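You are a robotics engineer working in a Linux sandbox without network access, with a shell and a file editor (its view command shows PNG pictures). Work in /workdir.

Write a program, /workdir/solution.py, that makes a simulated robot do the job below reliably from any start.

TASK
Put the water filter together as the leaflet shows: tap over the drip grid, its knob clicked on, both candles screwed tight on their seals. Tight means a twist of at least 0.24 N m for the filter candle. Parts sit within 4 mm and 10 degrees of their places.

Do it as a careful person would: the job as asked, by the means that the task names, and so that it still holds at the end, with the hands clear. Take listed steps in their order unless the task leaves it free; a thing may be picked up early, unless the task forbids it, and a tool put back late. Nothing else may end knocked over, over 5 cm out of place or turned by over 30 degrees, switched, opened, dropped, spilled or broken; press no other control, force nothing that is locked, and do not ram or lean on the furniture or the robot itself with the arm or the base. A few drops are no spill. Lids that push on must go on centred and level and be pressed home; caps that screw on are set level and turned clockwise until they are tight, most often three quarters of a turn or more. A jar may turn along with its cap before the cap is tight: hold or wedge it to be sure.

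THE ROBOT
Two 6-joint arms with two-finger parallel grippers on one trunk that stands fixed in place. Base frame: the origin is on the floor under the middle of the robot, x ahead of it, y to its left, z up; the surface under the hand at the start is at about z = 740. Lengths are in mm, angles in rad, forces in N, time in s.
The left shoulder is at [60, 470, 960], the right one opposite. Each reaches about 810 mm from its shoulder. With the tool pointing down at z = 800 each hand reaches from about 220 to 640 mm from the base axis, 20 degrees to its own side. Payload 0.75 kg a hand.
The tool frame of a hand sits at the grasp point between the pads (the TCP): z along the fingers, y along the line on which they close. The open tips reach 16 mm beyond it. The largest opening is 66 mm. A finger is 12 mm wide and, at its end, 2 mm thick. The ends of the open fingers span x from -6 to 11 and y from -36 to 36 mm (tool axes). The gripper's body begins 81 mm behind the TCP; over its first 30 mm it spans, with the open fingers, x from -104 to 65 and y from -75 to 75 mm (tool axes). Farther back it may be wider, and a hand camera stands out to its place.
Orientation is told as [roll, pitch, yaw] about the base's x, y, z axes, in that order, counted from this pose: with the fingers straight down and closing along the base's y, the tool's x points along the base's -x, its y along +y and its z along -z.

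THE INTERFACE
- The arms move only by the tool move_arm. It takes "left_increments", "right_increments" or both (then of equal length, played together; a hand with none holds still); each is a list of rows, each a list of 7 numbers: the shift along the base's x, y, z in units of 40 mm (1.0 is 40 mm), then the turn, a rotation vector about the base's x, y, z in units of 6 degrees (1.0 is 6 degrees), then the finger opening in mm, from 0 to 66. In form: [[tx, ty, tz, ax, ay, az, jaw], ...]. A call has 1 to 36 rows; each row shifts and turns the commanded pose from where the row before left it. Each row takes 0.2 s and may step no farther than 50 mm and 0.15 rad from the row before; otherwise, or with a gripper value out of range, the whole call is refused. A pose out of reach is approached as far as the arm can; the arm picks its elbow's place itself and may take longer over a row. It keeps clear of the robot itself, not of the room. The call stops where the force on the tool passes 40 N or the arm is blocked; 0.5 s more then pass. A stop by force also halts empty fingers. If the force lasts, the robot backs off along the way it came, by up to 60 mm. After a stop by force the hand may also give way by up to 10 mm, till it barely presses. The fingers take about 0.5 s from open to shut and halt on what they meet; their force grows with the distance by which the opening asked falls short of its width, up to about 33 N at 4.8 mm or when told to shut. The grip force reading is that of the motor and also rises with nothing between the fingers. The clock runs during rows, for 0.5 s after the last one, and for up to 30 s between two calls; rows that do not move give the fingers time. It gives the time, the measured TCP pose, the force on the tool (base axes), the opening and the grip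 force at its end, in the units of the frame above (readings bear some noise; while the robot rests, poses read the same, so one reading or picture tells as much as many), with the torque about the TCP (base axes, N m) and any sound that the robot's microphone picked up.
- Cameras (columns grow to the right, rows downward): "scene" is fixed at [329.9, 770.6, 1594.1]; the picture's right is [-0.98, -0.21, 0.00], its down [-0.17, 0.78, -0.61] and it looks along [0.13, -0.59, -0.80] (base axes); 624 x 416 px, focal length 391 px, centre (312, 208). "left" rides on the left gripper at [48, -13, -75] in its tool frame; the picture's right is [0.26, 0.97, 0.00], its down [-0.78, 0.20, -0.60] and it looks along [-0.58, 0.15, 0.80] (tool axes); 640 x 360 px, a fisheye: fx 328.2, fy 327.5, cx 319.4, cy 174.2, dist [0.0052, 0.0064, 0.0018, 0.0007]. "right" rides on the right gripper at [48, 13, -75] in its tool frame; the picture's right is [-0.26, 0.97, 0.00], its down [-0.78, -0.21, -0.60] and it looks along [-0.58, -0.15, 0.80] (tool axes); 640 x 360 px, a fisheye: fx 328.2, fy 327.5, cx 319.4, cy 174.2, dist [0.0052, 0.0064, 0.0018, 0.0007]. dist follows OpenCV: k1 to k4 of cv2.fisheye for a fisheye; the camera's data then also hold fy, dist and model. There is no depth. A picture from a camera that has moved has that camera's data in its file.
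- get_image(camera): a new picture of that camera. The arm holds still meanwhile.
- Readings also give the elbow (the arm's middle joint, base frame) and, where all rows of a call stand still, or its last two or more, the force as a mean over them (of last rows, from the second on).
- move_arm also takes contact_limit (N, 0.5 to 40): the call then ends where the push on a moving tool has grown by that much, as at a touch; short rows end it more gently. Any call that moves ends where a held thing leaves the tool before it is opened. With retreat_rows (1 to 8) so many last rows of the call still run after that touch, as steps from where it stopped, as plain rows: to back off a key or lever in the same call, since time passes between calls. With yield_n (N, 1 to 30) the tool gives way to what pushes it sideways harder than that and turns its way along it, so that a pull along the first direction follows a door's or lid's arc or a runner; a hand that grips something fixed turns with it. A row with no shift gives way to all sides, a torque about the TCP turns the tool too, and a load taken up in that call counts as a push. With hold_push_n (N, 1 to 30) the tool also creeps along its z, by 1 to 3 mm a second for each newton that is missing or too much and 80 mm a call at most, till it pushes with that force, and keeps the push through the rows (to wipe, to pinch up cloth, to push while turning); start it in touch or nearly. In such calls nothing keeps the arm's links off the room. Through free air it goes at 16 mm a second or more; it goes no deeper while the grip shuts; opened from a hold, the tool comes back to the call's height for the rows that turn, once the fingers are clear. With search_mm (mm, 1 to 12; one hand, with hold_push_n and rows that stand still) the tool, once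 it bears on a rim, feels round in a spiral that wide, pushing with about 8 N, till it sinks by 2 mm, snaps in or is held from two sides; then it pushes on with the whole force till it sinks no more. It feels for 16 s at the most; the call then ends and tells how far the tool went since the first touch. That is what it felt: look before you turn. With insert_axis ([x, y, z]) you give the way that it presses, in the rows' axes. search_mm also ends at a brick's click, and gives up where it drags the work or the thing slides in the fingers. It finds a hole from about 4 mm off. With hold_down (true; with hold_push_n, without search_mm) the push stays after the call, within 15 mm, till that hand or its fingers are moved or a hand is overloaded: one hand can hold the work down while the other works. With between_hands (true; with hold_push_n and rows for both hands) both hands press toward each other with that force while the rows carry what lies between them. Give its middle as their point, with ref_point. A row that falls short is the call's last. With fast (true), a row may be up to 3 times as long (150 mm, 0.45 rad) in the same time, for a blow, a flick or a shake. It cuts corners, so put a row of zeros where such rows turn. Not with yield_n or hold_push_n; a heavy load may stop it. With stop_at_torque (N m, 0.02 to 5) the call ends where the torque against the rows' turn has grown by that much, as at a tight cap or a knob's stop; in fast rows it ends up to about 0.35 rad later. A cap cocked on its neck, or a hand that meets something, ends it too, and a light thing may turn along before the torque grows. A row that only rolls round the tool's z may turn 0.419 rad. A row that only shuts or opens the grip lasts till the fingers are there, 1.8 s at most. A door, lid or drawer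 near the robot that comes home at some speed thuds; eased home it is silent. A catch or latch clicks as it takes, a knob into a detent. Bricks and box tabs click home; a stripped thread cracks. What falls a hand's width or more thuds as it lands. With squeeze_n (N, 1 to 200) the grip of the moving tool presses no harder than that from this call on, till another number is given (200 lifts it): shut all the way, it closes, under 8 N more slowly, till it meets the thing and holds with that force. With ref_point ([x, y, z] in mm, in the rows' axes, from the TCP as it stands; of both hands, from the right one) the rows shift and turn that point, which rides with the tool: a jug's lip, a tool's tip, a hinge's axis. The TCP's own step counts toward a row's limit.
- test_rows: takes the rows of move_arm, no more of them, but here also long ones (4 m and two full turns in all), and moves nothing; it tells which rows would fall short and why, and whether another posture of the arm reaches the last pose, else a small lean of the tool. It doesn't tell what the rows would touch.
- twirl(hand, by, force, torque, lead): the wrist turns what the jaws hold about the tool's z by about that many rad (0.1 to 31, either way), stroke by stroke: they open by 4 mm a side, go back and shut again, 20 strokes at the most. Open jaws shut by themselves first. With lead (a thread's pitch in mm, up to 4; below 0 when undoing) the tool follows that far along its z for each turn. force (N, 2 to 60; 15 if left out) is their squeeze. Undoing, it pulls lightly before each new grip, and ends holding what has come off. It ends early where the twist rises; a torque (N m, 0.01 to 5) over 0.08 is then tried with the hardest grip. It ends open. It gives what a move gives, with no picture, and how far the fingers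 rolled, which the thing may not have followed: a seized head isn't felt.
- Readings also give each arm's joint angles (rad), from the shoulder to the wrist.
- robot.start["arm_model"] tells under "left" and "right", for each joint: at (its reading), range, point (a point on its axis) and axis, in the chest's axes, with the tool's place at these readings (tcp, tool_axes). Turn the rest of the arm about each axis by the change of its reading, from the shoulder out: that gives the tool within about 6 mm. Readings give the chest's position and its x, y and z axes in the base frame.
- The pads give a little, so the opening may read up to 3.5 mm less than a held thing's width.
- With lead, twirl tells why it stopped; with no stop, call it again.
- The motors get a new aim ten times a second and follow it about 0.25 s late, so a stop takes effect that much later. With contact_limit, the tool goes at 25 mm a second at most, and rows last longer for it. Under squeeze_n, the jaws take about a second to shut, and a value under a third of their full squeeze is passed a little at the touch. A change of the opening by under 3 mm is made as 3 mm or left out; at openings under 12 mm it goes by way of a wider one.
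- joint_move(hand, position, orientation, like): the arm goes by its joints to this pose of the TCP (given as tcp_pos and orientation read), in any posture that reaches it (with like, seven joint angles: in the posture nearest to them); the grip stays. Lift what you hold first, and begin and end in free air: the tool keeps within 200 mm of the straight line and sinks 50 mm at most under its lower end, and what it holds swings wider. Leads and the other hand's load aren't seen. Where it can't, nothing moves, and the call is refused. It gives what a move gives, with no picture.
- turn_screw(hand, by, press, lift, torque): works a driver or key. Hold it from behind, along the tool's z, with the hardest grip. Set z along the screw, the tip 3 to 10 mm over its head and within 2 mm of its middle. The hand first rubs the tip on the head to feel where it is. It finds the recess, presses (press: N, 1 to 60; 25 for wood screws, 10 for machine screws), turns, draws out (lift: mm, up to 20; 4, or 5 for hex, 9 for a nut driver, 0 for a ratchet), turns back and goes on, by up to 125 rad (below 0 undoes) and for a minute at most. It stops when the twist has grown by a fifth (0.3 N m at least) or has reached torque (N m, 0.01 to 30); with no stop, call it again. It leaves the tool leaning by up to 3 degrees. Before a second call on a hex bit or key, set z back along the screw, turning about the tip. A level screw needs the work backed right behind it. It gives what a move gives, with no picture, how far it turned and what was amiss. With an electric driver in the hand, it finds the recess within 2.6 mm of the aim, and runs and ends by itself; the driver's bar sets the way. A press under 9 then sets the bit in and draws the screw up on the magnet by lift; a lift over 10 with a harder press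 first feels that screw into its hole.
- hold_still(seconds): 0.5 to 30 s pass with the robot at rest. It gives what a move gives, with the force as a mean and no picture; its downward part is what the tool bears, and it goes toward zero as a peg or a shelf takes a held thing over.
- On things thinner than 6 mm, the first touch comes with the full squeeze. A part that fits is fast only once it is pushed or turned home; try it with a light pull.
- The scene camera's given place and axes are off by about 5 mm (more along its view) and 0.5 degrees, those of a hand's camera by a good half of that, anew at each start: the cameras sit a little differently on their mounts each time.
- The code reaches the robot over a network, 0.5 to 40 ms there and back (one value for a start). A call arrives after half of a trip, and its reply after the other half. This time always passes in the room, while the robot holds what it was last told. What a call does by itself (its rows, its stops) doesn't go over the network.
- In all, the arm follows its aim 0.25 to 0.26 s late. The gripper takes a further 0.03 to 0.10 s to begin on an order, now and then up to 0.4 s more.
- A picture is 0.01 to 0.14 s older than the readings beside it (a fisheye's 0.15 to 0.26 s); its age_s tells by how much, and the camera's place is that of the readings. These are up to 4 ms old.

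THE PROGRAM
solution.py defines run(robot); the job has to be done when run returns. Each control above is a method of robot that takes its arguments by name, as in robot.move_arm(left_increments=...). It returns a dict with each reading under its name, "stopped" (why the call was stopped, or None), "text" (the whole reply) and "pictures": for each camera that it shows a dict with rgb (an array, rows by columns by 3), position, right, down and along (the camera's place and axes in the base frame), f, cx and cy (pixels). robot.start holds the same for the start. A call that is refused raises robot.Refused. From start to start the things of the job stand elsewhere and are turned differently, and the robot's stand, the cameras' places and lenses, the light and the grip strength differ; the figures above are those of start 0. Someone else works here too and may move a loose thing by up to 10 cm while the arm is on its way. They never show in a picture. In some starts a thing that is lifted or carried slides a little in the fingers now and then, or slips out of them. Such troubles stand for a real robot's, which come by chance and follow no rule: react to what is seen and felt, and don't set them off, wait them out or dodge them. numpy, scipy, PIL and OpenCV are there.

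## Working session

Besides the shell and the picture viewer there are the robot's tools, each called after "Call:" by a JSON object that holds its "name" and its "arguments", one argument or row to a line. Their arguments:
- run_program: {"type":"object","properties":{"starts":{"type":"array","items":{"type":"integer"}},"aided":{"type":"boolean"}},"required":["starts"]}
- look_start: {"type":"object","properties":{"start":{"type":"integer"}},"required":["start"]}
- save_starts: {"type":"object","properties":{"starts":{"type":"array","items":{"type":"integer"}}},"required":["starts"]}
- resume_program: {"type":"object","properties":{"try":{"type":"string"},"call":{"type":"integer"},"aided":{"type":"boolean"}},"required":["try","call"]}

Start 0 reads:
clock: 0.0
left_tcp_pos: [272.3, 100.7, 1083.1]
left_orientation: [0.012, 0.005, 0.0]
left_wrist_force: [0.2, -0.1, 0.6]
left_wrist_torque: [0.02, -0.01, 0.04]
left_width: 65.9
left_finger_force: 0.1
left_joint angles: [1.049, 0.253, 0.0, 1.161, 0.0, 1.744, 1.047]
left_elbow: [125.8, 354.9, 1236.0]
right_tcp_pos: [321.3, -149.1, 1021.1]
right_orientation: [-0.005, 0.005, 0.002]
right_wrist_force: [0.2, 1.4, 0.8]
right_wrist_torque: [-0.04, 0.01, 0.02]
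right_width: 65.9
right_finger_force: 0.1
right_joint angles: [0.887, 0.194, 0.0, 1.452, 0.002, 1.504, 0.885]
right_elbow: [133.2, -380.0, 1243.0]
chest position: [-0.1, -0.1, 960.1]
chest axes: [[1.0, 0.0, 0.0], [0.0, 1.0, 0.0], [0.0, 0.0, 1.0]]
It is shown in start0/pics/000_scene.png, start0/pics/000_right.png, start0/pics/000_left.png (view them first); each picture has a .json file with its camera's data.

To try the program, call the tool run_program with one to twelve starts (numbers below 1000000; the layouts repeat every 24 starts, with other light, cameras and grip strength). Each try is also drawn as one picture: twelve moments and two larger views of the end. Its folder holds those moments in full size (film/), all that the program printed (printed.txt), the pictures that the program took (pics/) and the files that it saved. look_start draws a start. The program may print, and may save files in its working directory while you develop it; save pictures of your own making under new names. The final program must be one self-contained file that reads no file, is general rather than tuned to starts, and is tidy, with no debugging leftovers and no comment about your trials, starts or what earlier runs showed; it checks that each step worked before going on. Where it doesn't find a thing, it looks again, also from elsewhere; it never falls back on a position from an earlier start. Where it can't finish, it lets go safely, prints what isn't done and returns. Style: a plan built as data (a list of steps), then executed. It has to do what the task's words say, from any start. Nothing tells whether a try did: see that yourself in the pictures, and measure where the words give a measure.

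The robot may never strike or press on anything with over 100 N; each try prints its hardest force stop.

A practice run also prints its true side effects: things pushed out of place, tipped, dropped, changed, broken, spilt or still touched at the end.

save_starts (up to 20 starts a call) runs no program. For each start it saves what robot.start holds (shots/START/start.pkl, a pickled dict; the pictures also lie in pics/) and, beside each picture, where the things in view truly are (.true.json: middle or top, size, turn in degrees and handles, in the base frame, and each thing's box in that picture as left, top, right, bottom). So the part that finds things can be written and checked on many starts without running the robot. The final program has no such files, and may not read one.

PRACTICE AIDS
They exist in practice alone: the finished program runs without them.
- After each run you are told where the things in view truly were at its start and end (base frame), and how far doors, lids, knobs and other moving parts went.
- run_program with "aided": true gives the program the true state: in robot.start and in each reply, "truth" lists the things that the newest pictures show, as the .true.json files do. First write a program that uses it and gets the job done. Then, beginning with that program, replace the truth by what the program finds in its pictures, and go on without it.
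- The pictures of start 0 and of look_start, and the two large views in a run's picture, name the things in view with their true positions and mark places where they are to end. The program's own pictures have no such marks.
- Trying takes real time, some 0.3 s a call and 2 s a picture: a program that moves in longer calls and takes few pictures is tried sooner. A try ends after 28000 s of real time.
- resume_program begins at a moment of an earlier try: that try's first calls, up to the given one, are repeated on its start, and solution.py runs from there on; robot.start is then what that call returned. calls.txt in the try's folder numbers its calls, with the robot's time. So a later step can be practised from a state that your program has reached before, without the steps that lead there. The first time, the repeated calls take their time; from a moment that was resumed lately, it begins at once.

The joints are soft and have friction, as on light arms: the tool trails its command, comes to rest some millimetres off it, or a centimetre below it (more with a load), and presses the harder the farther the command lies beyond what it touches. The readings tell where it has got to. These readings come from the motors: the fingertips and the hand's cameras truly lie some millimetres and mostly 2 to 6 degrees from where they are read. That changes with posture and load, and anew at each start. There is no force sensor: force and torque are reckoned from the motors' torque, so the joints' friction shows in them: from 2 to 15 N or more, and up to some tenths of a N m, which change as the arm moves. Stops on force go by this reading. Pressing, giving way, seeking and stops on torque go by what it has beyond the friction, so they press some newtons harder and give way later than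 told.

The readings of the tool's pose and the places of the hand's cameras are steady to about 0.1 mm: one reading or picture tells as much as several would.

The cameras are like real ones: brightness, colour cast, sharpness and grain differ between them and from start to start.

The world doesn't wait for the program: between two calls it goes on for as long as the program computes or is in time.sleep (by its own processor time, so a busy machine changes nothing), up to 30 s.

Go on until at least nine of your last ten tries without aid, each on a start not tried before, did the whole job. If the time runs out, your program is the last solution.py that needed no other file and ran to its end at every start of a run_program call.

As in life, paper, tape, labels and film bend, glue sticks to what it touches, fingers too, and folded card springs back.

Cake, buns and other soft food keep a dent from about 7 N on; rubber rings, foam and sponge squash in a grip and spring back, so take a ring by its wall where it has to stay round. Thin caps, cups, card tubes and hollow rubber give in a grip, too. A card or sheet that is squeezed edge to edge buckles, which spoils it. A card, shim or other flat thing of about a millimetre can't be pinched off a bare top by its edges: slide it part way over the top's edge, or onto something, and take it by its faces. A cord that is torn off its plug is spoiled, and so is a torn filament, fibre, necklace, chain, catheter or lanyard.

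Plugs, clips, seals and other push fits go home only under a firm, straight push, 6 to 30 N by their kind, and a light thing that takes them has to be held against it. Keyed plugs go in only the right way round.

```bash
cd /workdir; ls -laR . | head -50; cat start0/pics/*.json; nproc; free -g; python3 -c "import cv2, scipy, numpy; print(cv2.__version__, scipy.__version__, numpy.__version__)"
```

```text
.:
total 16
drwxr-xr-x  4 agent agent 4096 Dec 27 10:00 .
drwxr-xr-x 22 root  root  4096 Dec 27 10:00 ..
drwxr-xr-x  2 agent agent 4096 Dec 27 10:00 pics
drwxr-xr-x  3 agent agent 4096 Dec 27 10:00 start0

./pics:
total 8
drwxr-xr-x 2 agent agent 4096 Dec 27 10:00 .
drwxr-xr-x 4 agent agent 4096 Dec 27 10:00 ..

./start0:
total 12
drwxr-xr-x 3 agent agent 4096 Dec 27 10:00 .
drwxr-xr-x 4 agent agent 4096 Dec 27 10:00 ..
drwxr-xr-x 2 agent agent 4096 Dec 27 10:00 pics

./start0/pics:
total 1036
drwxr-xr-x 2 agent agent   4096 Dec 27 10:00 .
drwxr-xr-x 3 agent agent   4096 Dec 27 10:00 ..
-rw-r--r-- 1 agent agent    268 Jan  1  1970 000_left.json
-rw-r--r-- 1 agent agent 354385 Jan  1  1970 000_left.png
-rw-r--r-- 1 agent agent    274 Jan  1  1970 000_right.json
-rw-r--r-- 1 agent agent 306249 Jan  1  1970 000_right.png
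-rw-r--r-- 1 agent agent    196 Jan  1  1970 000_scene.json
-rw-r--r-- 1 agent agent 373050 Jan  1  1970 000_scene.png
{"position": [224.9, 86.4, 1157.1], "right": [-0.256, 0.9666, 0.0144], "down": [0.779, 0.1974, 0.5951], "along": [0.5724, 0.1635, -0.8035], "f": 328.2, "cx": 319.4, "cy": 174.2, "fy": 327.5, "dist": [0.0052, 0.0064, 0.0018, 0.0007], "model": "fisheye", "age_s": 0.213}{"position": [272.3, -135.2, 1095.6], "right": [0.2541, 0.9672, -0.0057], "down": [0.7788, -0.2011, 0.5941], "along": [0.5736, -0.1555, -0.8043], "f": 328.2, "cx": 319.4, "cy": 174.2, "fy": 327.5, "dist": [0.0052, 0.0064, 0.0018, 0.0007], "model": "fisheye", "age_s": 0.171}{"position": [329.9, 770.6, 1594.1], "right": [-0.9772, -0.2124, 0.0], "down": [-0.169, 0.7774, -0.6059], "along": [0.1287, -0.5921, -0.7955], "f": 390.6, "cx": 312.0, "cy": 208.0, "age_s": 0.098}2
               total        used        free      shared  buff/cache   available
Mem:               3           0           3           0           0           3
Swap:              0           0           0
4.12.0 1.16.1 2.3.5
```

View /workdir/start0/pics/000_scene.png

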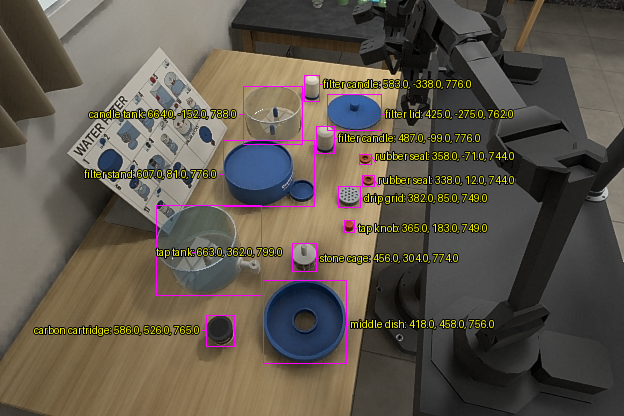

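View /workdir/start0/pics/000_right.png

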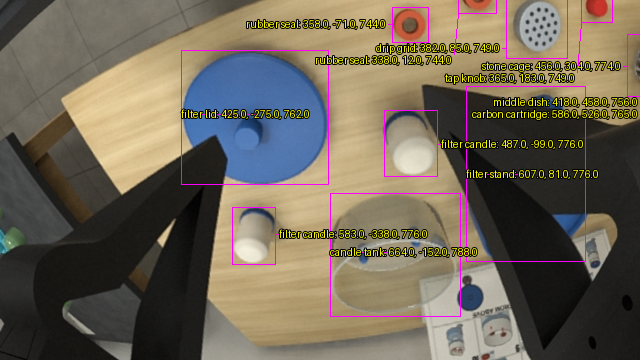

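View /workdir/start0/pics/000_left.png

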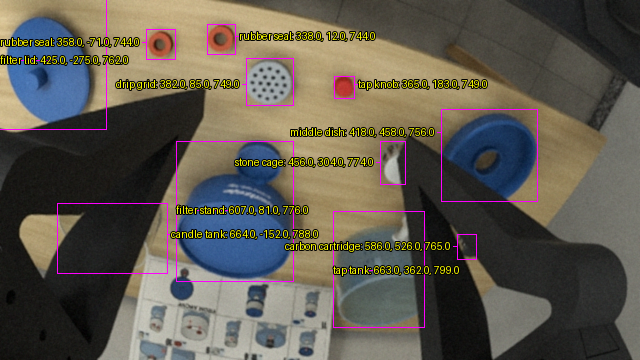

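Call:
{"name": "save_starts", "arguments": {
  "starts": [0,1,2,3,4,5,6,7,8,9,10,11,12,13,14,15,16,17,18,19]
}}

```text
shots/0: start.pkl, pics/000_scene.true.json, pics/000_right.true.json, pics/000_left.true.json
shots/1: start.pkl, pics/000_scene.true.json, pics/000_right.true.json, pics/000_left.true.json
shots/2: start.pkl, pics/000_scene.true.json, pics/000_right.true.json, pics/000_left.true.json
shots/3: start.pkl, pics/000_scene.true.json, pics/000_right.true.json, pics/000_left.true.json
shots/4: start.pkl, pics/000_scene.true.json, pics/000_right.true.json, pics/000_left.true.json
shots/5: start.pkl, pics/000_scene.true.json, pics/000_right.true.json, pics/000_left.true.json
shots/6: start.pkl, pics/000_scene.true.json, pics/000_right.true.json, pics/000_left.true.json
shots/7: start.pkl, pics/000_scene.true.json, pics/000_right.true.json, pics/000_left.true.json
shots/8: start.pkl, pics/000_scene.true.json, pics/000_right.true.json, pics/000_left.true.json
shots/9: start.pkl, pics/000_scene.true.json, pics/000_right.true.json, pics/000_left.true.json
shots/10: start.pkl, pics/000_scene.true.json, pics/000_right.true.json, pics/000_left.true.json
shots/11: start.pkl, pics/000_scene.true.json, pics/000_right.true.json, pics/000_left.true.json
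shots/12: start.pkl, pics/000_scene.true.json, pics/000_right.true.json, pics/000_left.true.json
shots/13: start.pkl, pics/000_scene.true.json, pics/000_right.true.json, pics/000_left.true.json
shots/14: start.pkl, pics/000_scene.true.json, pics/000_right.true.json, pics/000_left.true.json
shots/15: start.pkl, pics/000_scene.true.json, pics/000_right.true.json, pics/000_left.true.json
shots/16: start.pkl, pics/000_scene.true.json, pics/000_right.true.json, pics/000_left.true.json
shots/17: start.pkl, pics/000_scene.true.json, pics/000_right.true.json, pics/000_left.true.json
shots/18: start.pkl, pics/000_scene.true.json, pics/000_right.true.json, pics/000_left.true.json
shots/19: start.pkl, pics/000_scene.true.json, pics/000_right.true.json, pics/000_left.true.json
```

Call:
{"name": "look_start", "arguments": {
  "start": 1
}}

```text
clock: 0.0
left_tcp_pos: [315.4, 161.3, 1067.2]
left_orientation: [0.009, 0.009, 0.0]
left_wrist_force: [0.8, 0.1, 0.0]
left_wrist_torque: [-0.03, 0.0, -0.04]
left_width: 66.1
left_finger_force: 0.1
left_joint angles: [0.88, 0.15, 0.0, 1.356, 0.0, 1.648, 0.878]
left_elbow: [125.8, 389.9, 1248.1]
right_tcp_pos: [362.7, -206.4, 1003.7]
right_orientation: [-0.007, 0.01, 0.003]
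right_wrist_force: [0.3, 0.1, -0.7]
right_wrist_torque: [0.0, 0.03, -0.01]
right_width: 66.1
right_finger_force: 0.0
right_joint angles: [0.716, 0.161, 0.0, 1.553, 0.002, 1.44, 0.71]
right_elbow: [140.8, -399.9, 1246.9]
chest position: [-0.1, -0.1, 959.9]
chest axes: [[1.0, 0.0, 0.0], [0.0, 1.0, 0.0], [0.0, 0.0, 1.0]]
pictures: runs/002_start1/pics/000_scene.png, runs/002_start1/pics/000_right.png, runs/002_start1/pics/000_left.png
```

```bash
cd /workdir; ls -R shots/0 runs; cat shots/0/pics/000_scene.true.json; python3 -c "
import pickle
d=pickle.load(open('shots/0/start.pkl','rb'))
for k,v in d.items():
    if k=='pictures':
        for c,p in v.items(): print(c,{a:(b if a!='rgb' else b.shape) for a,b in p.items()})
    else: print(k,':',v)
"
```

```text
runs:
002_start1

runs/002_start1:
pics

runs/002_start1/pics:
000_left.json
000_left.png
000_right.json
000_right.png
000_scene.json
000_scene.png

shots/0:
pics
start.pkl

shots/0/pics:
000_left.json
000_left.png
000_left.true.json
000_right.json
000_right.png
000_right.true.json
000_scene.json
000_scene.png
000_scene.true.json
{"time_s": 0.0, "things": [{"name": "filter stand", "centre": [607.0, 81.0, 776.0], "size": [190.0, 258.0, 72.0], "yaw": -98.0, "tilt": 0, "foot_top_z": [740.0, 812.0], "box": [223, 140, 314, 206]}, {"name": "drip grid", "centre": [382.0, 85.0, 749.0], "size": [60.0, 60.0, 18.0], "yaw": 97.0, "tilt": 0, "foot_top_z": [740.0, 758.0], "box": [338, 186, 360, 207]}, {"name": "tap tank", "centre": [663.0, 362.0, 799.0], "size": [176.0, 228.0, 118.0], "yaw": -92.0, "tilt": 0, "foot_top_z": [740.0, 858.0], "box": [156, 205, 261, 295]}, {"name": "stone cage", "centre": [456.0, 304.0, 774.0], "size": [58.0, 58.0, 68.0], "yaw": 100.0, "tilt": 0, "foot_top_z": [740.0, 808.0], "box": [292, 243, 316, 271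]}, {"name": "middle dish", "centre": [418.0, 458.0, 756.0], "size": [180.0, 180.0, 32.0], "yaw": 85.0, "tilt": 0, "foot_top_z": [740.0, 772.0], "box": [263, 280, 346, 363]}, {"name": "carbon cartridge", "centre": [586.0, 526.0, 765.0], "size": [54.0, 54.0, 51.0], "yaw": 101.0, "tilt": 0, "foot_top_z": [740.0, 791.0], "box": [206, 315, 234, 346]}, {"name": "candle tank", "centre": [664.0, -152.0, 788.0], "size": [176.0, 176.0, 96.0], "yaw": -81.0, "tilt": 0, "foot_top_z": [740.0, 836.0], "box": [243, 86, 302, 144]}, {"name": "filter lid", "centre": [425.0, -275.0, 762.0], "size": [180.0, 180.0, 45.0], "yaw": 86.0, "tilt": 0, "foot_top_z": [740.0, 785.0], "box": [327, 94, 381, 130]}, {"name": "rubber seal", "centre": [338.0, 12.0, 744.0], "size": [34.0, 34.0, 9.0], "yaw": 75.0, "tilt": 0, "foot_top_z": [740.0, 749.0], "box": [362, 175, 374, 186]}, {"name": "rubber seal", "centre": [358.0, -71.0, 744.0], "size": [34.0, 34.0, 9.0], "yaw": 77.0, "tilt": 0, "foot_top_z": [740.0, 749.0], "box": [359, 154, 371, 164]}, {"name": "tap knob", "centre": [365.0, 183.0, 749.0], "size": [26.0, 26.0, 18.0], "yaw": 120.0, "tilt": 0, "foot_top_z": [740.0, 757.0], "box": [344, 220, 354, 232]}, {"name": "filter candle", "centre": [487.0, -99.0, 776.0], "size": [53.0, 53.0, 72.0], "yaw": 85.0, "tilt": 0, "foot_top_z": [740.0, 812.0], "box": [316, 126, 334, 153]}, {"name": "filter candle", "centre": [583.0, -338.0, 776.0], "size": [53.0, 53.0, 72.0], "yaw": 81.0, "tilt": 0, "foot_top_z": [740.0, 812.0], "box": [304, 75, 319, 101]}]}stopped : None
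text : clock: 0.0
left_tcp_pos: [272.3, 100.7, 1083.1]
left_orientation: [0.012, 0.005, 0.0]
left_wrist_force: [0.2, -0.1, 0.6]
left_wrist_torque: [0.02, -0.01, 0.04]
left_width: 65.9
left_finger_force: 0.1
left_joint angles: [1.049, 0.253, 0.0, 1.161, 0.0, 1.744, 1.047]
left_elbow: [125.8, 354.9, 1236.0]
right_tcp_pos: [321.3, -149.1, 1021.1]
right_orientation: [-0.005, 0.005, 0.002]
right_wrist_force: [0.2, 1.4, 0.8]
right_wrist_torque: [-0.04, 0.01, 0.02]
right_width: 65.9
right_finger_force: 0.1
right_joint angles: [0.887, 0.194, 0.0, 1.452, 0.002, 1.504, 0.885]
right_elbow: [133.2, -380.0, 1243.0]
chest position: [-0.1, -0.1, 960.1]
chest axes: [[1.0, 0.0, 0.0], [0.0, 1.0, 0.0], [0.0, 0.0, 1.0]]
clock : 0.0
left_tcp_pos : [272.3, 100.7, 1083.1]
left_orientation : [0.012, 0.005, 0.0]
left_wrist_force : [0.2, -0.1, 0.6]
left_wrist_torque : [0.02, -0.01, 0.04]
left_width : 65.9
left_finger_force : 0.1
left_joint angles : [1.049, 0.253, 0.0, 1.161, 0.0, 1.744, 1.047]
left_elbow : [125.8, 354.9, 1236.0]
right_tcp_pos : [321.3, -149.1, 1021.1]
right_orientation : [-0.005, 0.005, 0.002]
right_wrist_force : [0.2, 1.4, 0.8]
right_wrist_torque : [-0.04, 0.01, 0.02]
right_width : 65.9
right_finger_force : 0.1
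right_joint angles : [0.887, 0.194, 0.0, 1.452, 0.002, 1.504, 0.885]
right_elbow : [133.2, -380.0, 1243.0]
chest position : [-0.1, -0.1, 960.1]
chest axes : [[1.0, 0.0, 0.0], [0.0, 1.0, 0.0], [0.0, 0.0, 1.0]]
scene {'position': array([ 329.9,  770.6, 1594.1]), 'right': array([-0.9772, -0.2124,  0.    ]), 'down': array([-0.169 ,  0.7774, -0.6059]), 'along': array([ 0.1287, -0.5921, -0.7955]), 'f': 390.6, 'cx': 312.0, 'cy': 208.0, 'age_s': 0.098, 'rgb': (416, 624, 3)}
right {'position': array([ 272.3, -135.2, 1095.6]), 'right': array([ 0.2541,  0.9672, -0.0057]), 'down': array([ 0.7788, -0.2011,  0.5941]), 'along': array([ 0.5736, -0.1555, -0.8043]), 'f': 328.2, 'cx': 319.4, 'cy': 174.2, 'fy': 327.5, 'dist': array([0.0052, 0.0064, 0.0018, 0.0007]), 'model': 'fisheye', 'age_s': 0.171, 'rgb': (360, 640, 3)}
left {'position': array([ 224.9,   86.4, 1157.1]), 'right': array([-0.256 ,  0.9666,  0.0144]), 'down': array([0.779 , 0.1974, 0.5951]), 'along': array([ 0.5724,  0.1635, -0.8035]), 'f': 328.2, 'cx': 319.4, 'cy': 174.2, 'fy': 327.5, 'dist': array([0.0052, 0.0064, 0.0018, 0.0007]), 'model': 'fisheye', 'age_s': 0.213, 'rgb': (360, 640, 3)}
arm_model : {'left': {'at': [1.04929, 0.25272, 0.0, 1.15995, -0.00052, 1.74341, 1.04755], 'range': [[-3.05433, 3.05433], [-1.81514, 1.22173], [0.0, 0.0], [0.03491, 3.10669], [-3.05433, 3.05433], [-1.8326, 2.19911], [-3.05433, 3.05433]], 'point': [[60.0, 470.0, -48.1], [60.0, 470.0, 0.0], [60.0, 470.0, 0.0], [126.1, 354.9, 275.6], [224.5, 183.7, 307.0], [273.7, 98.1, 322.8], [273.0, 99.4, 218.0]], 'axis': [[0.0, 0.0, -1.0], [0.8671, 0.4982, 0.0], [0.0, 0.0, 0.0], [0.8671, 0.4982, 0.0], [-0.492, 0.8563, -0.1573], [0.867, 0.4983, 0.0005], [0.0069, -0.013, 0.9999]], 'slides': [False, False, False, False, False, False, False], 'tcp': [272.4, 100.7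, 123.0], 'tool_axes': [[-1.0, 0.0008, 0.0061], [0.0009, 0.9999, 0.013], [-0.0061, 0.013, -0.9999]]}, 'right': {'at': [0.88698, 0.19373, 0.0, 1.45142, 0.00105, 1.50412, 0.88506], 'range': [[-3.05433, 3.05433], [-1.81514, 1.22173], [0.0, 0.0], [0.03491, 3.10669], [-3.05433, 3.05433], [-1.8326, 2.19911], [-3.05433, 3.05433]], 'point': [[60.0, -470.0, -48.0], [60.0, -470.0, 0.0], [60.0, -470.0, 0.0], [133.4, -379.9, 282.9], [259.4, -225.3, 268.1], [322.4, -148.0, 260.6], [321.8, -148.6, 155.9]], 'axis': [[0.0, 0.0, 1.0], [-0.7752, 0.6317, 0.0], [0.0, 0.0, 0.0], [-0.7752, 0.6317, 0.0], [0.63, 0.7731, -0.0743], [-0.7751, 0.6318, 0.0011], [-0.0057, -0.0052, -1.0]], 'slides': [False, False, False, False, False, False, False], 'tcp': [321.3, -149.1, 60.9], 'tool_axes': [[-1.0, -0.0012, 0.0049], [-0.0012, 1.0, -0.0052], [-0.0049, -0.0052, -1.0]]}}
```

View /workdir/runs/002_start1/pics/000_scene.png

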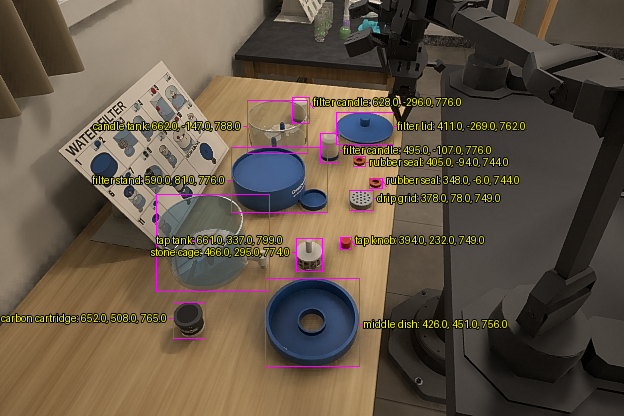

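Call:
{"name": "save_starts", "arguments": {
  "starts": [20,21,22,23,24,25,26,27,28,29,30,31,32,33,34,35,36,37,38,39]
}}

```text
shots/20: start.pkl, pics/000_scene.true.json, pics/000_right.true.json, pics/000_left.true.json
shots/21: start.pkl, pics/000_scene.true.json, pics/000_right.true.json, pics/000_left.true.json
shots/22: start.pkl, pics/000_scene.true.json, pics/000_right.true.json, pics/000_left.true.json
shots/23: start.pkl, pics/000_scene.true.json, pics/000_right.true.json, pics/000_left.true.json
shots/24: start.pkl, pics/000_scene.true.json, pics/000_right.true.json, pics/000_left.true.json
shots/25: start.pkl, pics/000_scene.true.json, pics/000_right.true.json, pics/000_left.true.json
shots/26: start.pkl, pics/000_scene.true.json, pics/000_right.true.json, pics/000_left.true.json
shots/27: start.pkl, pics/000_scene.true.json, pics/000_right.true.json, pics/000_left.true.json
shots/28: start.pkl, pics/000_scene.true.json, pics/000_right.true.json, pics/000_left.true.json
shots/29: start.pkl, pics/000_scene.true.json, pics/000_right.true.json, pics/000_left.true.json
shots/30: start.pkl, pics/000_scene.true.json, pics/000_right.true.json, pics/000_left.true.json
shots/31: start.pkl, pics/000_scene.true.json, pics/000_right.true.json, pics/000_left.true.json
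shots/32: start.pkl, pics/000_scene.true.json, pics/000_right.true.json, pics/000_left.true.json
shots/33: start.pkl, pics/000_scene.true.json, pics/000_right.true.json, pics/000_left.true.json
shots/34: start.pkl, pics/000_scene.true.json, pics/000_right.true.json, pics/000_left.true.json
shots/35: start.pkl, pics/000_scene.true.json, pics/000_right.true.json, pics/000_left.true.json
shots/36: start.pkl, pics/000_scene.true.json, pics/000_right.true.json, pics/000_left.true.json
shots/37: start.pkl, pics/000_scene.true.json, pics/000_right.true.json, pics/000_left.true.json
shots/38: start.pkl, pics/000_scene.true.json, pics/000_right.true.json, pics/000_left.true.json
shots/39: start.pkl, pics/000_scene.true.json, pics/000_right.true.json, pics/000_left.true.json
```

```bash
cd /workdir; mkdir -p dev; cat > dev/tab.py <<'E'
import json,collections,numpy as np
D=collections.defaultdict(list)
for s in range(40):
    t=json.load(open(f'shots/{s}/pics/000_scene.true.json'))
    c=json.load(open(f'shots/{s}/pics/000_scene.json'))
    print(s,c['position'],c['f'],len(t['things']))
    for th in t['things']:
        D[th['name']].append((s,th))
for n,l in D.items():
    print(n, set(tuple(t['size']) for s,t in l), set(tuple(t['foot_top_z']) for s,t in l))
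    print('   ',' '.join(f"{s}:({t['centre'][0]:.0f},{t['centre'][1]:.0f},{t['yaw']:.0f})" for s,t in l if s<26))
E
python3 dev/tab.py
```

```text
0 [329.9, 770.6, 1594.1] 390.6 13
1 [326.4, 877.8, 1463.0] 411.6 13
2 [101.0, 948.2, 1878.9] 545.2 13
3 [165.6, 765.8, 1575.1] 406.6 13
4 [109.5, 812.2, 2008.4] 510.4 13
5 [-127.5, -522.6, 1936.5] 571.5 13
6 [317.5, 866.7, 1531.2] 396.8 13
7 [334.2, -749.5, 1421.7] 456.2 13
8 [64.2, 1032.3, 1812.9] 571.5 13
9 [145.9, 798.4, 1481.8] 411.5 13
10 [95.9, 940.3, 1914.8] 519.2 13
11 [286.0, -559.9, 1601.5] 479.1 13
12 [245.3, 784.3, 1602.3] 379.8 13
13 [251.3, 777.7, 1567.1] 388.1 13
14 [155.6, 1031.0, 1418.2] 426.9 13
15 [85.2, 817.5, 1470.1] 426.7 13
16 [114.9, 826.9, 1427.0] 419.9 13
17 [240.3, 852.0, 1440.9] 410.6 13
18 [261.1, 916.3, 1482.2] 421.5 13
19 [250.9, 888.3, 1427.8] 414.6 13
20 [189.1, 933.6, 1400.2] 423.7 13
21 [339.5, -572.8, 1613.0] 472.9 13
22 [343.6, 646.4, 1739.5] 381.0 13
23 [172.8, 781.2, 1559.1] 399.8 13
24 [272.2, 787.0, 1562.5] 391.1 13
25 [-209.5, 863.0, 2296.0] 571.5 13
26 [132.1, 1143.8, 1671.1] 571.5 13
27 [95.8, 835.8, 1450.3] 432.7 13
28 [289.8, -642.1, 1534.3] 489.8 13
29 [21.2, -451.0, 1596.9] 569.6 13
30 [69.2, 959.0, 1871.8] 535.2 13
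31 [257.5, 866.5, 1424.9] 413.4 13
32 [132.0, 824.9, 1524.7] 430.5 13
33 [63.7, 820.5, 1391.8] 433.2 13
34 [146.2, 1037.2, 1847.1] 529.5 13
35 [-29.8, -744.9, 2334.4] 571.5 13
36 [289.5, 901.2, 1475.3] 398.7 13
37 [255.2, 783.6, 1561.7] 386.1 13
38 [92.2, 987.1, 1968.4] 551.7 13
39 [319.4, 933.4, 1413.3] 429.2 13
filter stand {(190.0, 258.0, 72.0)} {(740.0, 812.0)}
    0:(607,81,-98) 1:(590,81,-102) 2:(603,88,-102) 3:(625,101,-81) 4:(572,76,-88) 5:(600,89,-83) 6:(594,121,-86) 7:(585,80,-92) 8:(567,77,-79) 9:(591,91,-80) 10:(587,89,-99) 11:(564,60,-87) 12:(599,105,-76) 13:(617,102,-99) 14:(561,289,-87) 15:(595,117,-99) 16:(631,123,-86) 17:(574,63,-94) 18:(584,140,-102) 19:(577,70,-88) 20:(560,122,-97) 21:(618,108,-85) 22:(593,109,-86) 23:(572,68,-90) 24:(607,81,-98) 25:(590,81,-102)
drip grid {(60.0, 60.0, 18.0)} {(740.0, 758.0)}
    0:(382,85,97) 1:(378,78,99) 2:(388,94,53) 3:(420,142,120) 4:(352,203,108) 5:(385,89,81) 6:(350,179,86) 7:(375,216,83) 8:(365,104,63) 9:(389,165,110) 10:(379,74,79) 11:(370,124,112) 12:(383,177,90) 13:(353,116,92) 14:(349,234,91) 15:(377,169,119) 16:(362,188,74) 17:(365,110,56) 18:(378,248,72) 19:(357,178,86) 20:(368,223,100) 21:(364,110,56) 22:(396,190,114) 23:(342,209,81) 24:(382,85,97) 25:(378,78,99)
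tap tank {(176.0, 228.0, 118.0)} {(740.0, 858.0)}
    0:(663,362,-92) 1:(661,337,-90) 2:(658,353,-88) 3:(661,354,-92) 4:(657,322,-90) 5:(672,323,-90) 6:(657,340,-87) 7:(654,339,-91) 8:(664,365,-88) 9:(665,315,-91) 10:(668,317,-89) 11:(668,315,-92) 12:(656,337,-93) 13:(656,336,-91) 14:(599,495,-90) 15:(653,343,-88) 16:(660,361,-92) 17:(667,312,-87) 18:(606,393,-92) 19:(649,345,-90) 20:(662,342,-89) 21:(658,339,-96) 22:(672,343,-91) 23:(667,359,-86) 24:(663,362,-92) 25:(661,337,-90)
stone cage {(58.0, 58.0, 68.0)} {(740.0, 808.0)}
    0:(456,304,100) 1:(466,295,76) 2:(488,316,90) 3:(465,273,71) 4:(470,241,53) 5:(447,312,87) 6:(479,344,88) 7:(487,239,96) 8:(457,294,94) 9:(469,282,73) 10:(467,289,77) 11:(475,273,71) 12:(483,319,71) 13:(486,289,115) 14:(397,438,88) 15:(485,298,87) 16:(485,290,64) 17:(475,289,68) 18:(391,344,71) 19:(451,294,66) 20:(466,297,120) 21:(467,317,74) 22:(498,333,75) 23:(490,298,125) 24:(456,304,100) 25:(466,295,76)
middle dish {(180.0, 180.0, 32.0)} {(740.0, 772.0)}
    0:(418,458,85) 1:(426,451,100) 2:(406,457,94) 3:(422,448,97) 4:(427,506,94) 5:(418,501,92) 6:(403,494,93) 7:(418,444,89) 8:(434,454,85) 9:(416,447,92) 10:(429,507,102) 11:(421,480,106) 12:(414,503,90) 13:(401,457,89) 14:(372,602,79) 15:(427,469,94) 16:(407,453,88) 17:(404,440,89) 18:(374,493,91) 19:(430,462,84) 20:(425,505,88) 21:(411,486,86) 22:(421,489,94) 23:(431,460,83) 24:(418,458,85) 25:(426,451,100)
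carbon cartridge {(54.0, 54.0, 51.0)} {(740.0, 791.0)}
    0:(586,526,101) 1:(652,508,91) 2:(603,539,105) 3:(578,526,108) 4:(691,468,100) 5:(692,485,59) 6:(731,506,71) 7:(645,489,89) 8:(725,524,81) 9:(600,522,93) 10:(615,515,97) 11:(700,521,111) 12:(623,483,93) 13:(559,527,101) 14:(556,672,108) 15:(635,490,72) 16:(638,544,73) 17:(731,468,120) 18:(602,570,107) 19:(712,491,123) 20:(603,487,121) 21:(572,534,111) 22:(603,511,80) 23:(683,528,116) 24:(586,526,101) 25:(652,508,91)
candle tank {(176.0, 176.0, 96.0)} {(740.0, 836.0)}
    0:(664,-152,-81) 1:(662,-147,-92) 2:(664,-157,-90) 3:(649,-144,-97) 4:(667,-162,-93) 5:(672,-168,-89) 6:(671,-130,-87) 7:(669,-167,-88) 8:(682,-160,-89) 9:(678,-144,-98) 10:(661,-147,-101) 11:(679,-154,-94) 12:(664,-149,-82) 13:(679,-158,-94) 14:(616,67,-96) 15:(643,-159,-87) 16:(661,-145,-91) 17:(681,-167,-90) 18:(642,-105,-92) 19:(667,-153,-91) 20:(650,-147,-86) 21:(658,-164,-88) 22:(671,-138,-100) 23:(675,-164,-93) 24:(664,-152,-81) 25:(662,-147,-92)
filter lid {(180.0, 180.0, 45.0)} {(740.0, 785.0)}
    0:(425,-275,86) 1:(411,-269,95) 2:(450,-264,104) 3:(408,-250,97) 4:(439,-253,78) 5:(436,-259,90) 6:(403,-276,87) 7:(435,-291,105) 8:(438,-295,94) 9:(441,-245,78) 10:(406,-227,92) 11:(422,-261,91) 12:(443,-279,91) 13:(445,-287,98) 14:(366,-146,100) 15:(404,-241,93) 16:(433,-254,94) 17:(421,-263,88) 18:(389,-201,92) 19:(424,-300,78) 20:(425,-255,92) 21:(425,-251,92) 22:(425,-292,100) 23:(435,-296,80) 24:(425,-275,86) 25:(411,-269,95)
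rubber seal {(34.0, 34.0, 9.0)} {(740.0, 749.0)}
    0:(338,12,75) 0:(358,-71,77) 1:(348,-6,79) 1:(405,-94,98) 2:(376,15,86) 2:(345,-38,94) 3:(367,20,82) 3:(341,-102,121) 4:(342,125,66) 4:(390,-4,120) 5:(414,1,86) 5:(343,-48,92) 6:(408,36,55) 6:(382,-84,95) 7:(372,53,79) 7:(369,-66,73) 8:(345,25,82) 8:(337,-75,99) 9:(336,42,64) 9:(370,-42,88) 10:(348,-7,100) 10:(410,-20,99) 11:(352,8,69) 11:(375,-100,62) 12:(389,75,76) 12:(367,-49,53) 13:(368,29,76) 13:(395,-49,119) 14:(340,143,81) 14:(358,5,105) 15:(344,60,51) 15:(376,-85,57) 16:(353,43,69) 16:(426,-30,55) 17:(332,-1,89) 17:(367,-131,116) 18:(305,125,65) 18:(281,-14,77) 19:(387,-20,100) 19:(419,-143,95) 20:(343,55,64) 20:(335,-101,123) 21:(442,25,108) 21:(369,5,89) 22:(395,97,88) 22:(420,-90,95) 23:(514,-98,50) 23:(358,6,57) 24:(338,12,75) 24:(358,-71,77) 25:(348,-6,79) 25:(405,-94,98)
tap knob {(26.0, 26.0, 18.0)} {(740.0, 757.0)}
    0:(365,183,120) 1:(394,232,60) 2:(347,286,102) 3:(363,221,84) 4:(454,346,121) 5:(364,311,118) 6:(415,330,121) 7:(349,302,83) 8:(363,182,85) 9:(337,245,100) 10:(385,216,99) 11:(384,239,109) 12:(399,267,69) 13:(357,221,59) 14:(392,315,115) 15:(418,243,100) 16:(408,270,60) 17:(394,188,116) 18:(306,278,109) 19:(367,284,108) 20:(393,371,61) 21:(408,182,82) 22:(346,288,101) 23:(421,203,106) 24:(365,183,120) 25:(394,232,60)
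filter candle {(53.0, 53.0, 72.0)} {(740.0, 812.0)}
    0:(487,-99,85) 0:(583,-338,81) 1:(495,-107,76) 1:(628,-296,90) 2:(446,-100,86) 2:(626,-328,65) 3:(477,-88,100) 3:(626,-344,125) 4:(434,-87,89) 4:(623,-346,97) 5:(445,-93,61) 5:(582,-340,80) 6:(481,-55,96) 6:(612,-297,126) 7:(484,-74,96) 7:(642,-311,91) 8:(465,-113,84) 8:(603,-337,109) 9:(460,-87,102) 9:(602,-328,72) 10:(479,-90,93) 10:(604,-310,57) 11:(450,-107,77) 11:(574,-324,85) 12:(471,-92,90) 12:(581,-299,83) 13:(480,-92,107) 13:(599,-314,75) 14:(466,105,96) 14:(671,-157,62) 15:(482,-64,57) 15:(637,-326,59) 16:(506,-104,86) 16:(590,-303,98) 17:(450,-120,110) 17:(605,-313,94) 18:(395,-47,86) 18:(533,-270,83) 19:(515,-119,82) 19:(613,-345,56) 20:(494,-72,112) 20:(592,-345,55) 21:(442,-63,96) 21:(640,-328,90) 22:(496,-111,91) 22:(639,-311,76) 23:(442,-91,81) 23:(597,-327,86) 24:(487,-99,85) 24:(583,-338,81) 25:(495,-107,76) 25:(628,-296,90)
```

```bash
cd /workdir; python3 -c "
import cv2,pickle,numpy as np
ims=[]
for s in [5,7,14,18,25,35]:
    d=pickle.load(open(f'shots/{s}/start.pkl','rb'))
    ims.append(d['pictures']['scene']['rgb'][:,:,::-1])
    print(d['pictures']['scene']['rgb'].shape)
m=np.vstack([np.hstack(ims[i:i+2]) for i in range(0,6,2)])
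cv2.imwrite('dev/m.png',m)
d=pickle.load(open(f'shots/0/start.pkl','rb'))
im=d['pictures']['scene']['rgb'][:,:,::-1]
cv2.imwrite('dev/m2.png',cv2.resize(im[30:380,50:400],None,fx=4,fy=4,interpolation=cv2.INTER_CUBIC))
"

```

```text
(416, 624, 3)
(416, 624, 3)
(416, 624, 3)
(416, 624, 3)
(416, 624, 3)
(416, 624, 3)
```

View /workdir/dev/m.png

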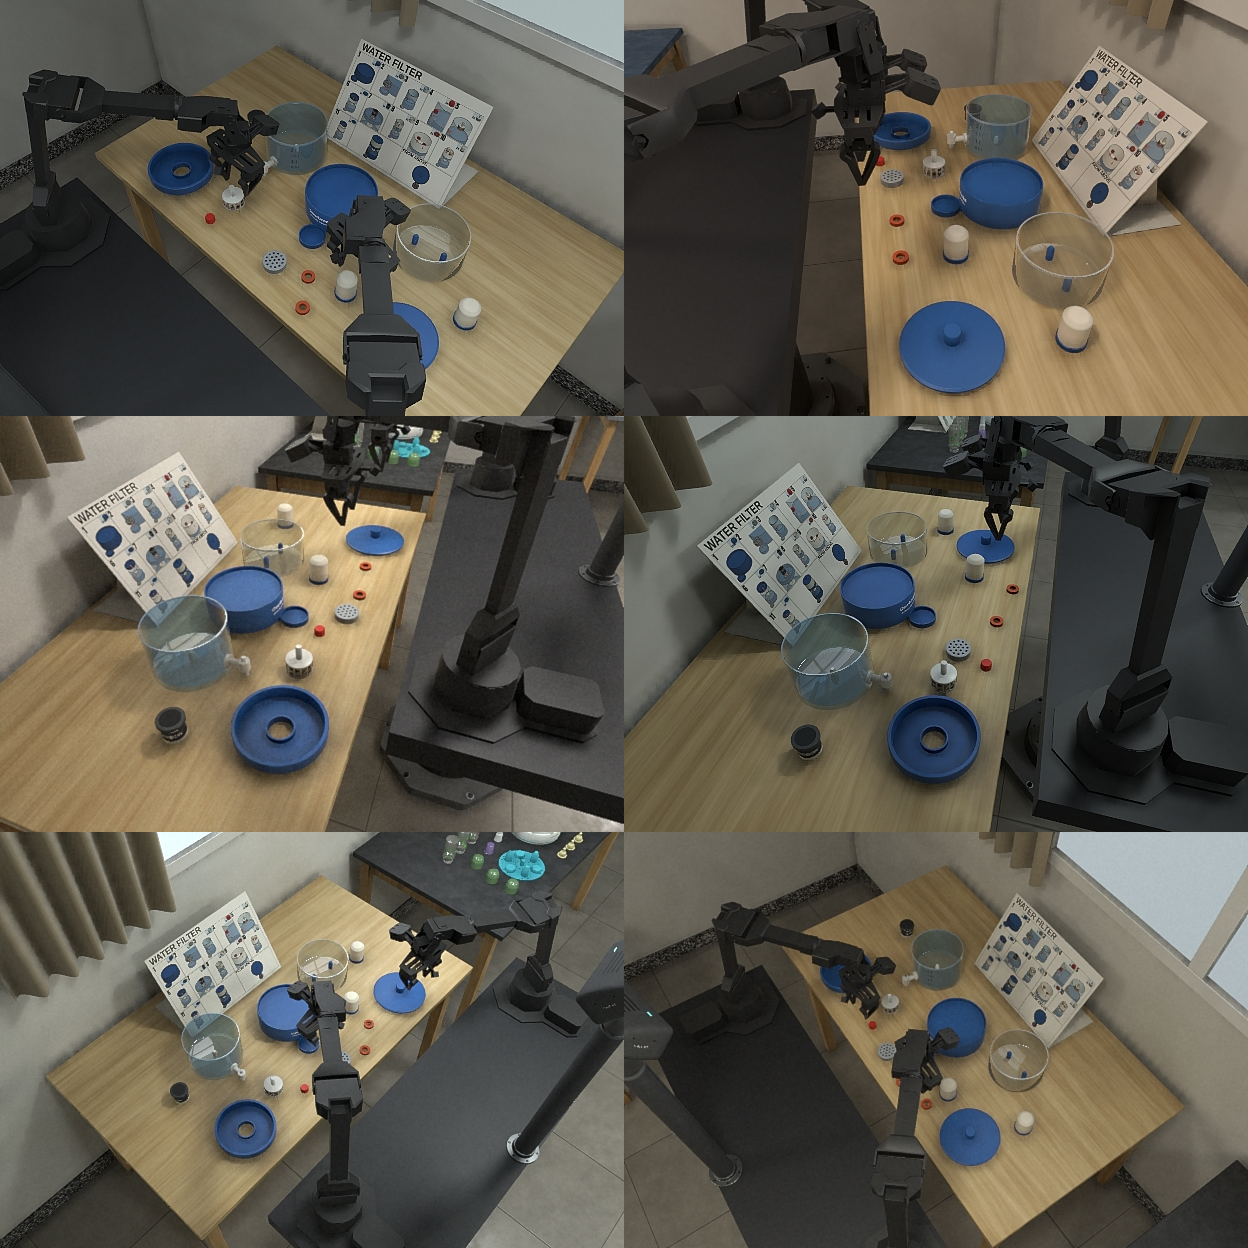

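View /workdir/dev/m2.png

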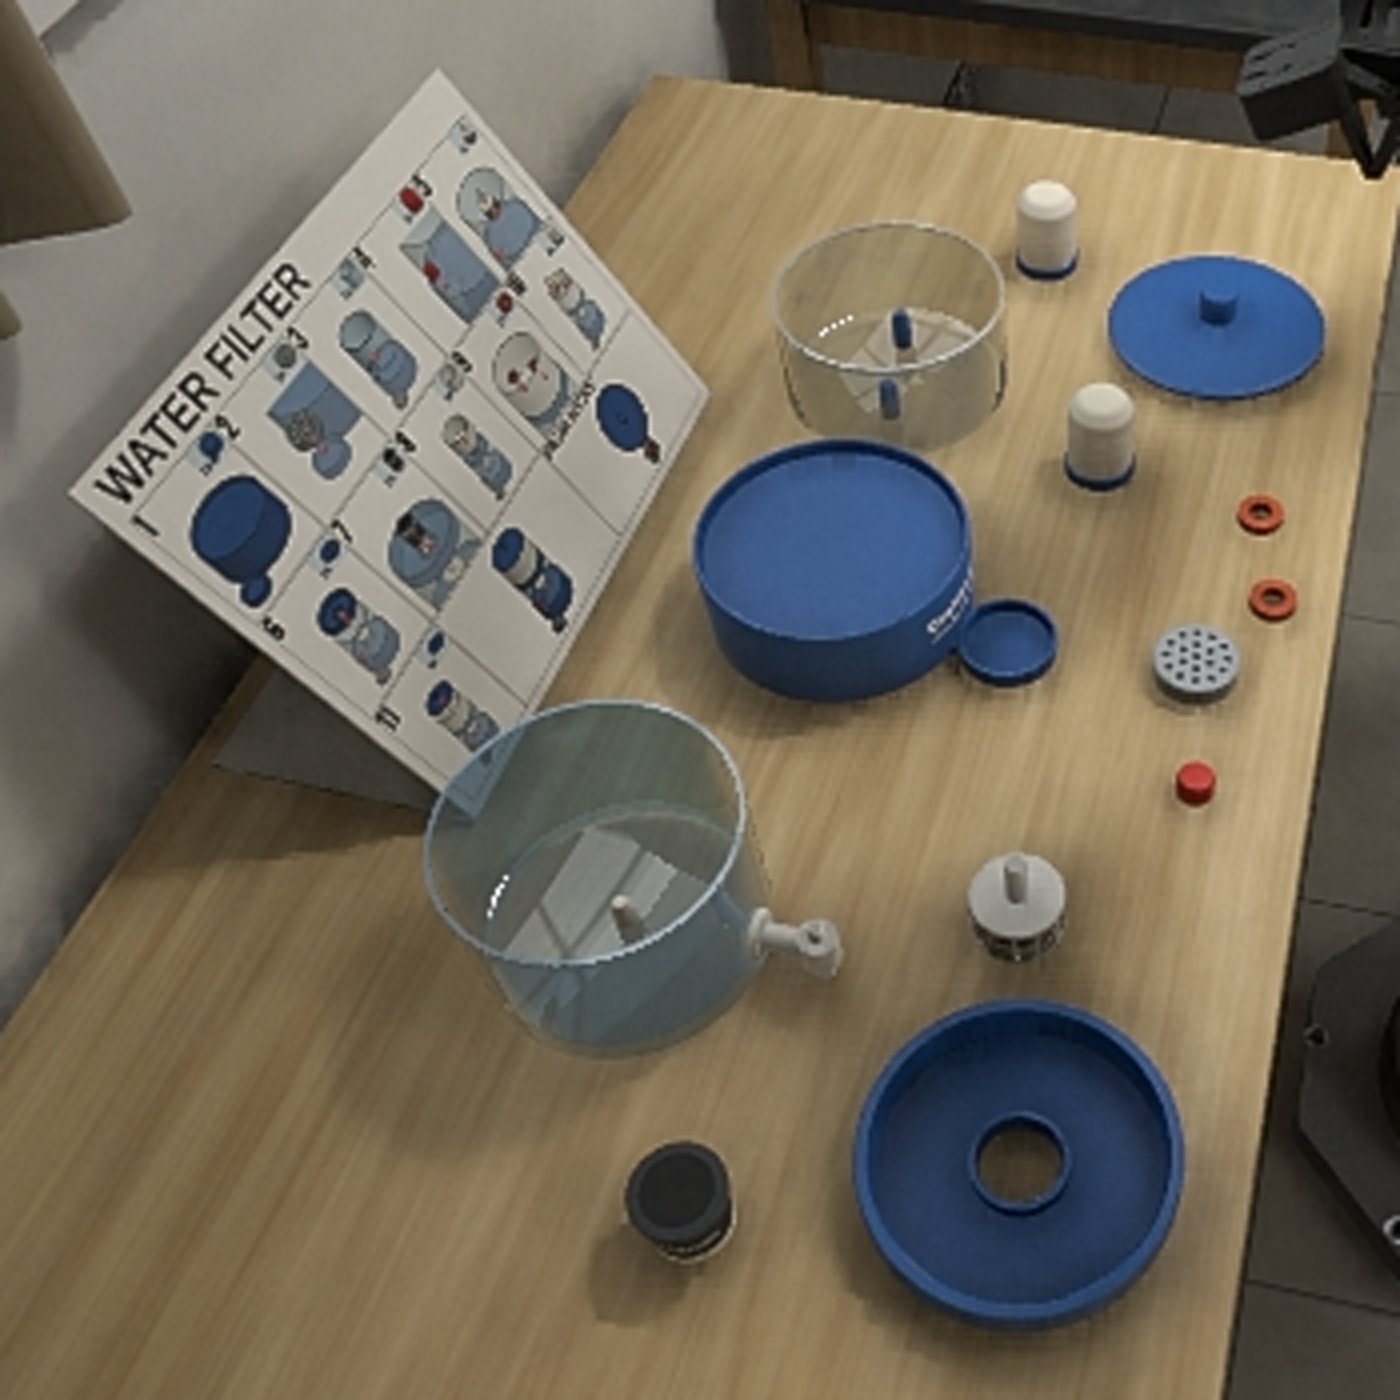

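```bash
cd /workdir; cat > dev/base.py <<'E'
import numpy as np, pickle, os, time
from scipy.spatial.transform import Rotation as Rot
R0=np.diag([-1.,1.,-1.])
def rotm(o): return Rot.from_euler('xyz',o).as_matrix()@R0
class Rec:
    def __init__(s,robot):
        s.r=robot; s.log=[('start',{},robot.start)]; s.last=robot.start; s.Refused=robot.Refused; s.start=robot.start
    def call(s,name,**k):
        o=getattr(s.r,name)(**k); s.log.append((name,k,o))
        if 'left_tcp_pos' in o or 'right_tcp_pos' in o: s.last={**s.last,**o}
        return o
    def save(s): pickle.dump(s.log,open('log.pkl','wb'))
    def pose(s,h): return np.array(s.last[h+'_tcp_pos'],float),rotm(s.last[h+'_orientation'])
    def rows(s,h,p,R,jaw,step=40,rs=0.14,p0=None,Ra=None):
        a,b=s.pose(h)
        if p0 is None: p0=a
        if Ra is None: Ra=b
        d=np.array(p,float)-p0; w=Rot.from_matrix(R@Ra.T).as_rotvec()
        n=int(max(1,np.ceil(np.linalg.norm(d)/step),np.ceil(np.linalg.norm(w)/rs)))
        return [list(d/n/40)+list(np.degrees(w)/n/6)+[jaw] for _ in range(n)]
    def go(s,h,p,R,jaw=66,**k):
        o=s.call('move_arm',**{h+'_increments':s.rows(h,p,R,jaw)},**k)
        a,b=s.pose(h)
        print(h,'go',np.round(p,1),'err',np.round(a-p,1),np.round(np.degrees(Rot.from_matrix(b@R.T).as_rotvec()),2),o['stopped'],o[h+'_wrist_force'],list(o['pictures']) if 'pictures' in o else None)
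        return o
E
cat > dev/e1.py <<'E'
def run(robot):
    r=Rec(robot)
    print(os.getcwd(), os.listdir('.'), os.path.exists('/workdir/dev'))
    print([a for a in dir(robot) if not a.startswith('__')])
    o=r.go('right',[350,-350,1050],rotm([0,0,0]))
    print(o['text']); print(o.keys())
    for y in (230,130,30):
        r.go('left',[620,y,1050],rotm([0,-0.5,0]))
        o=r.call('get_image',camera='left')
    print(o['text']); print(o.keys())
    for z in (1000,940):
      for y in (30,130,230):
        r.go('left',[690,y,z],rotm([0,-0.5,0]))
    o=r.call('move_arm',left_increments=[[0,0,0,0,0,0,66]]*2); print(o['text'])
    o=r.call('move_arm',left_increments=[[0,0,0,0,0,0,66]]*2); print(o['text'])
    o=r.call('test_rows',left_increments=[[5,0,0,0,0,0,66]]*2); print(o)
    r.save()
E
cat dev/base.py dev/e1.py > solution.py
```

```text
(no output)
```

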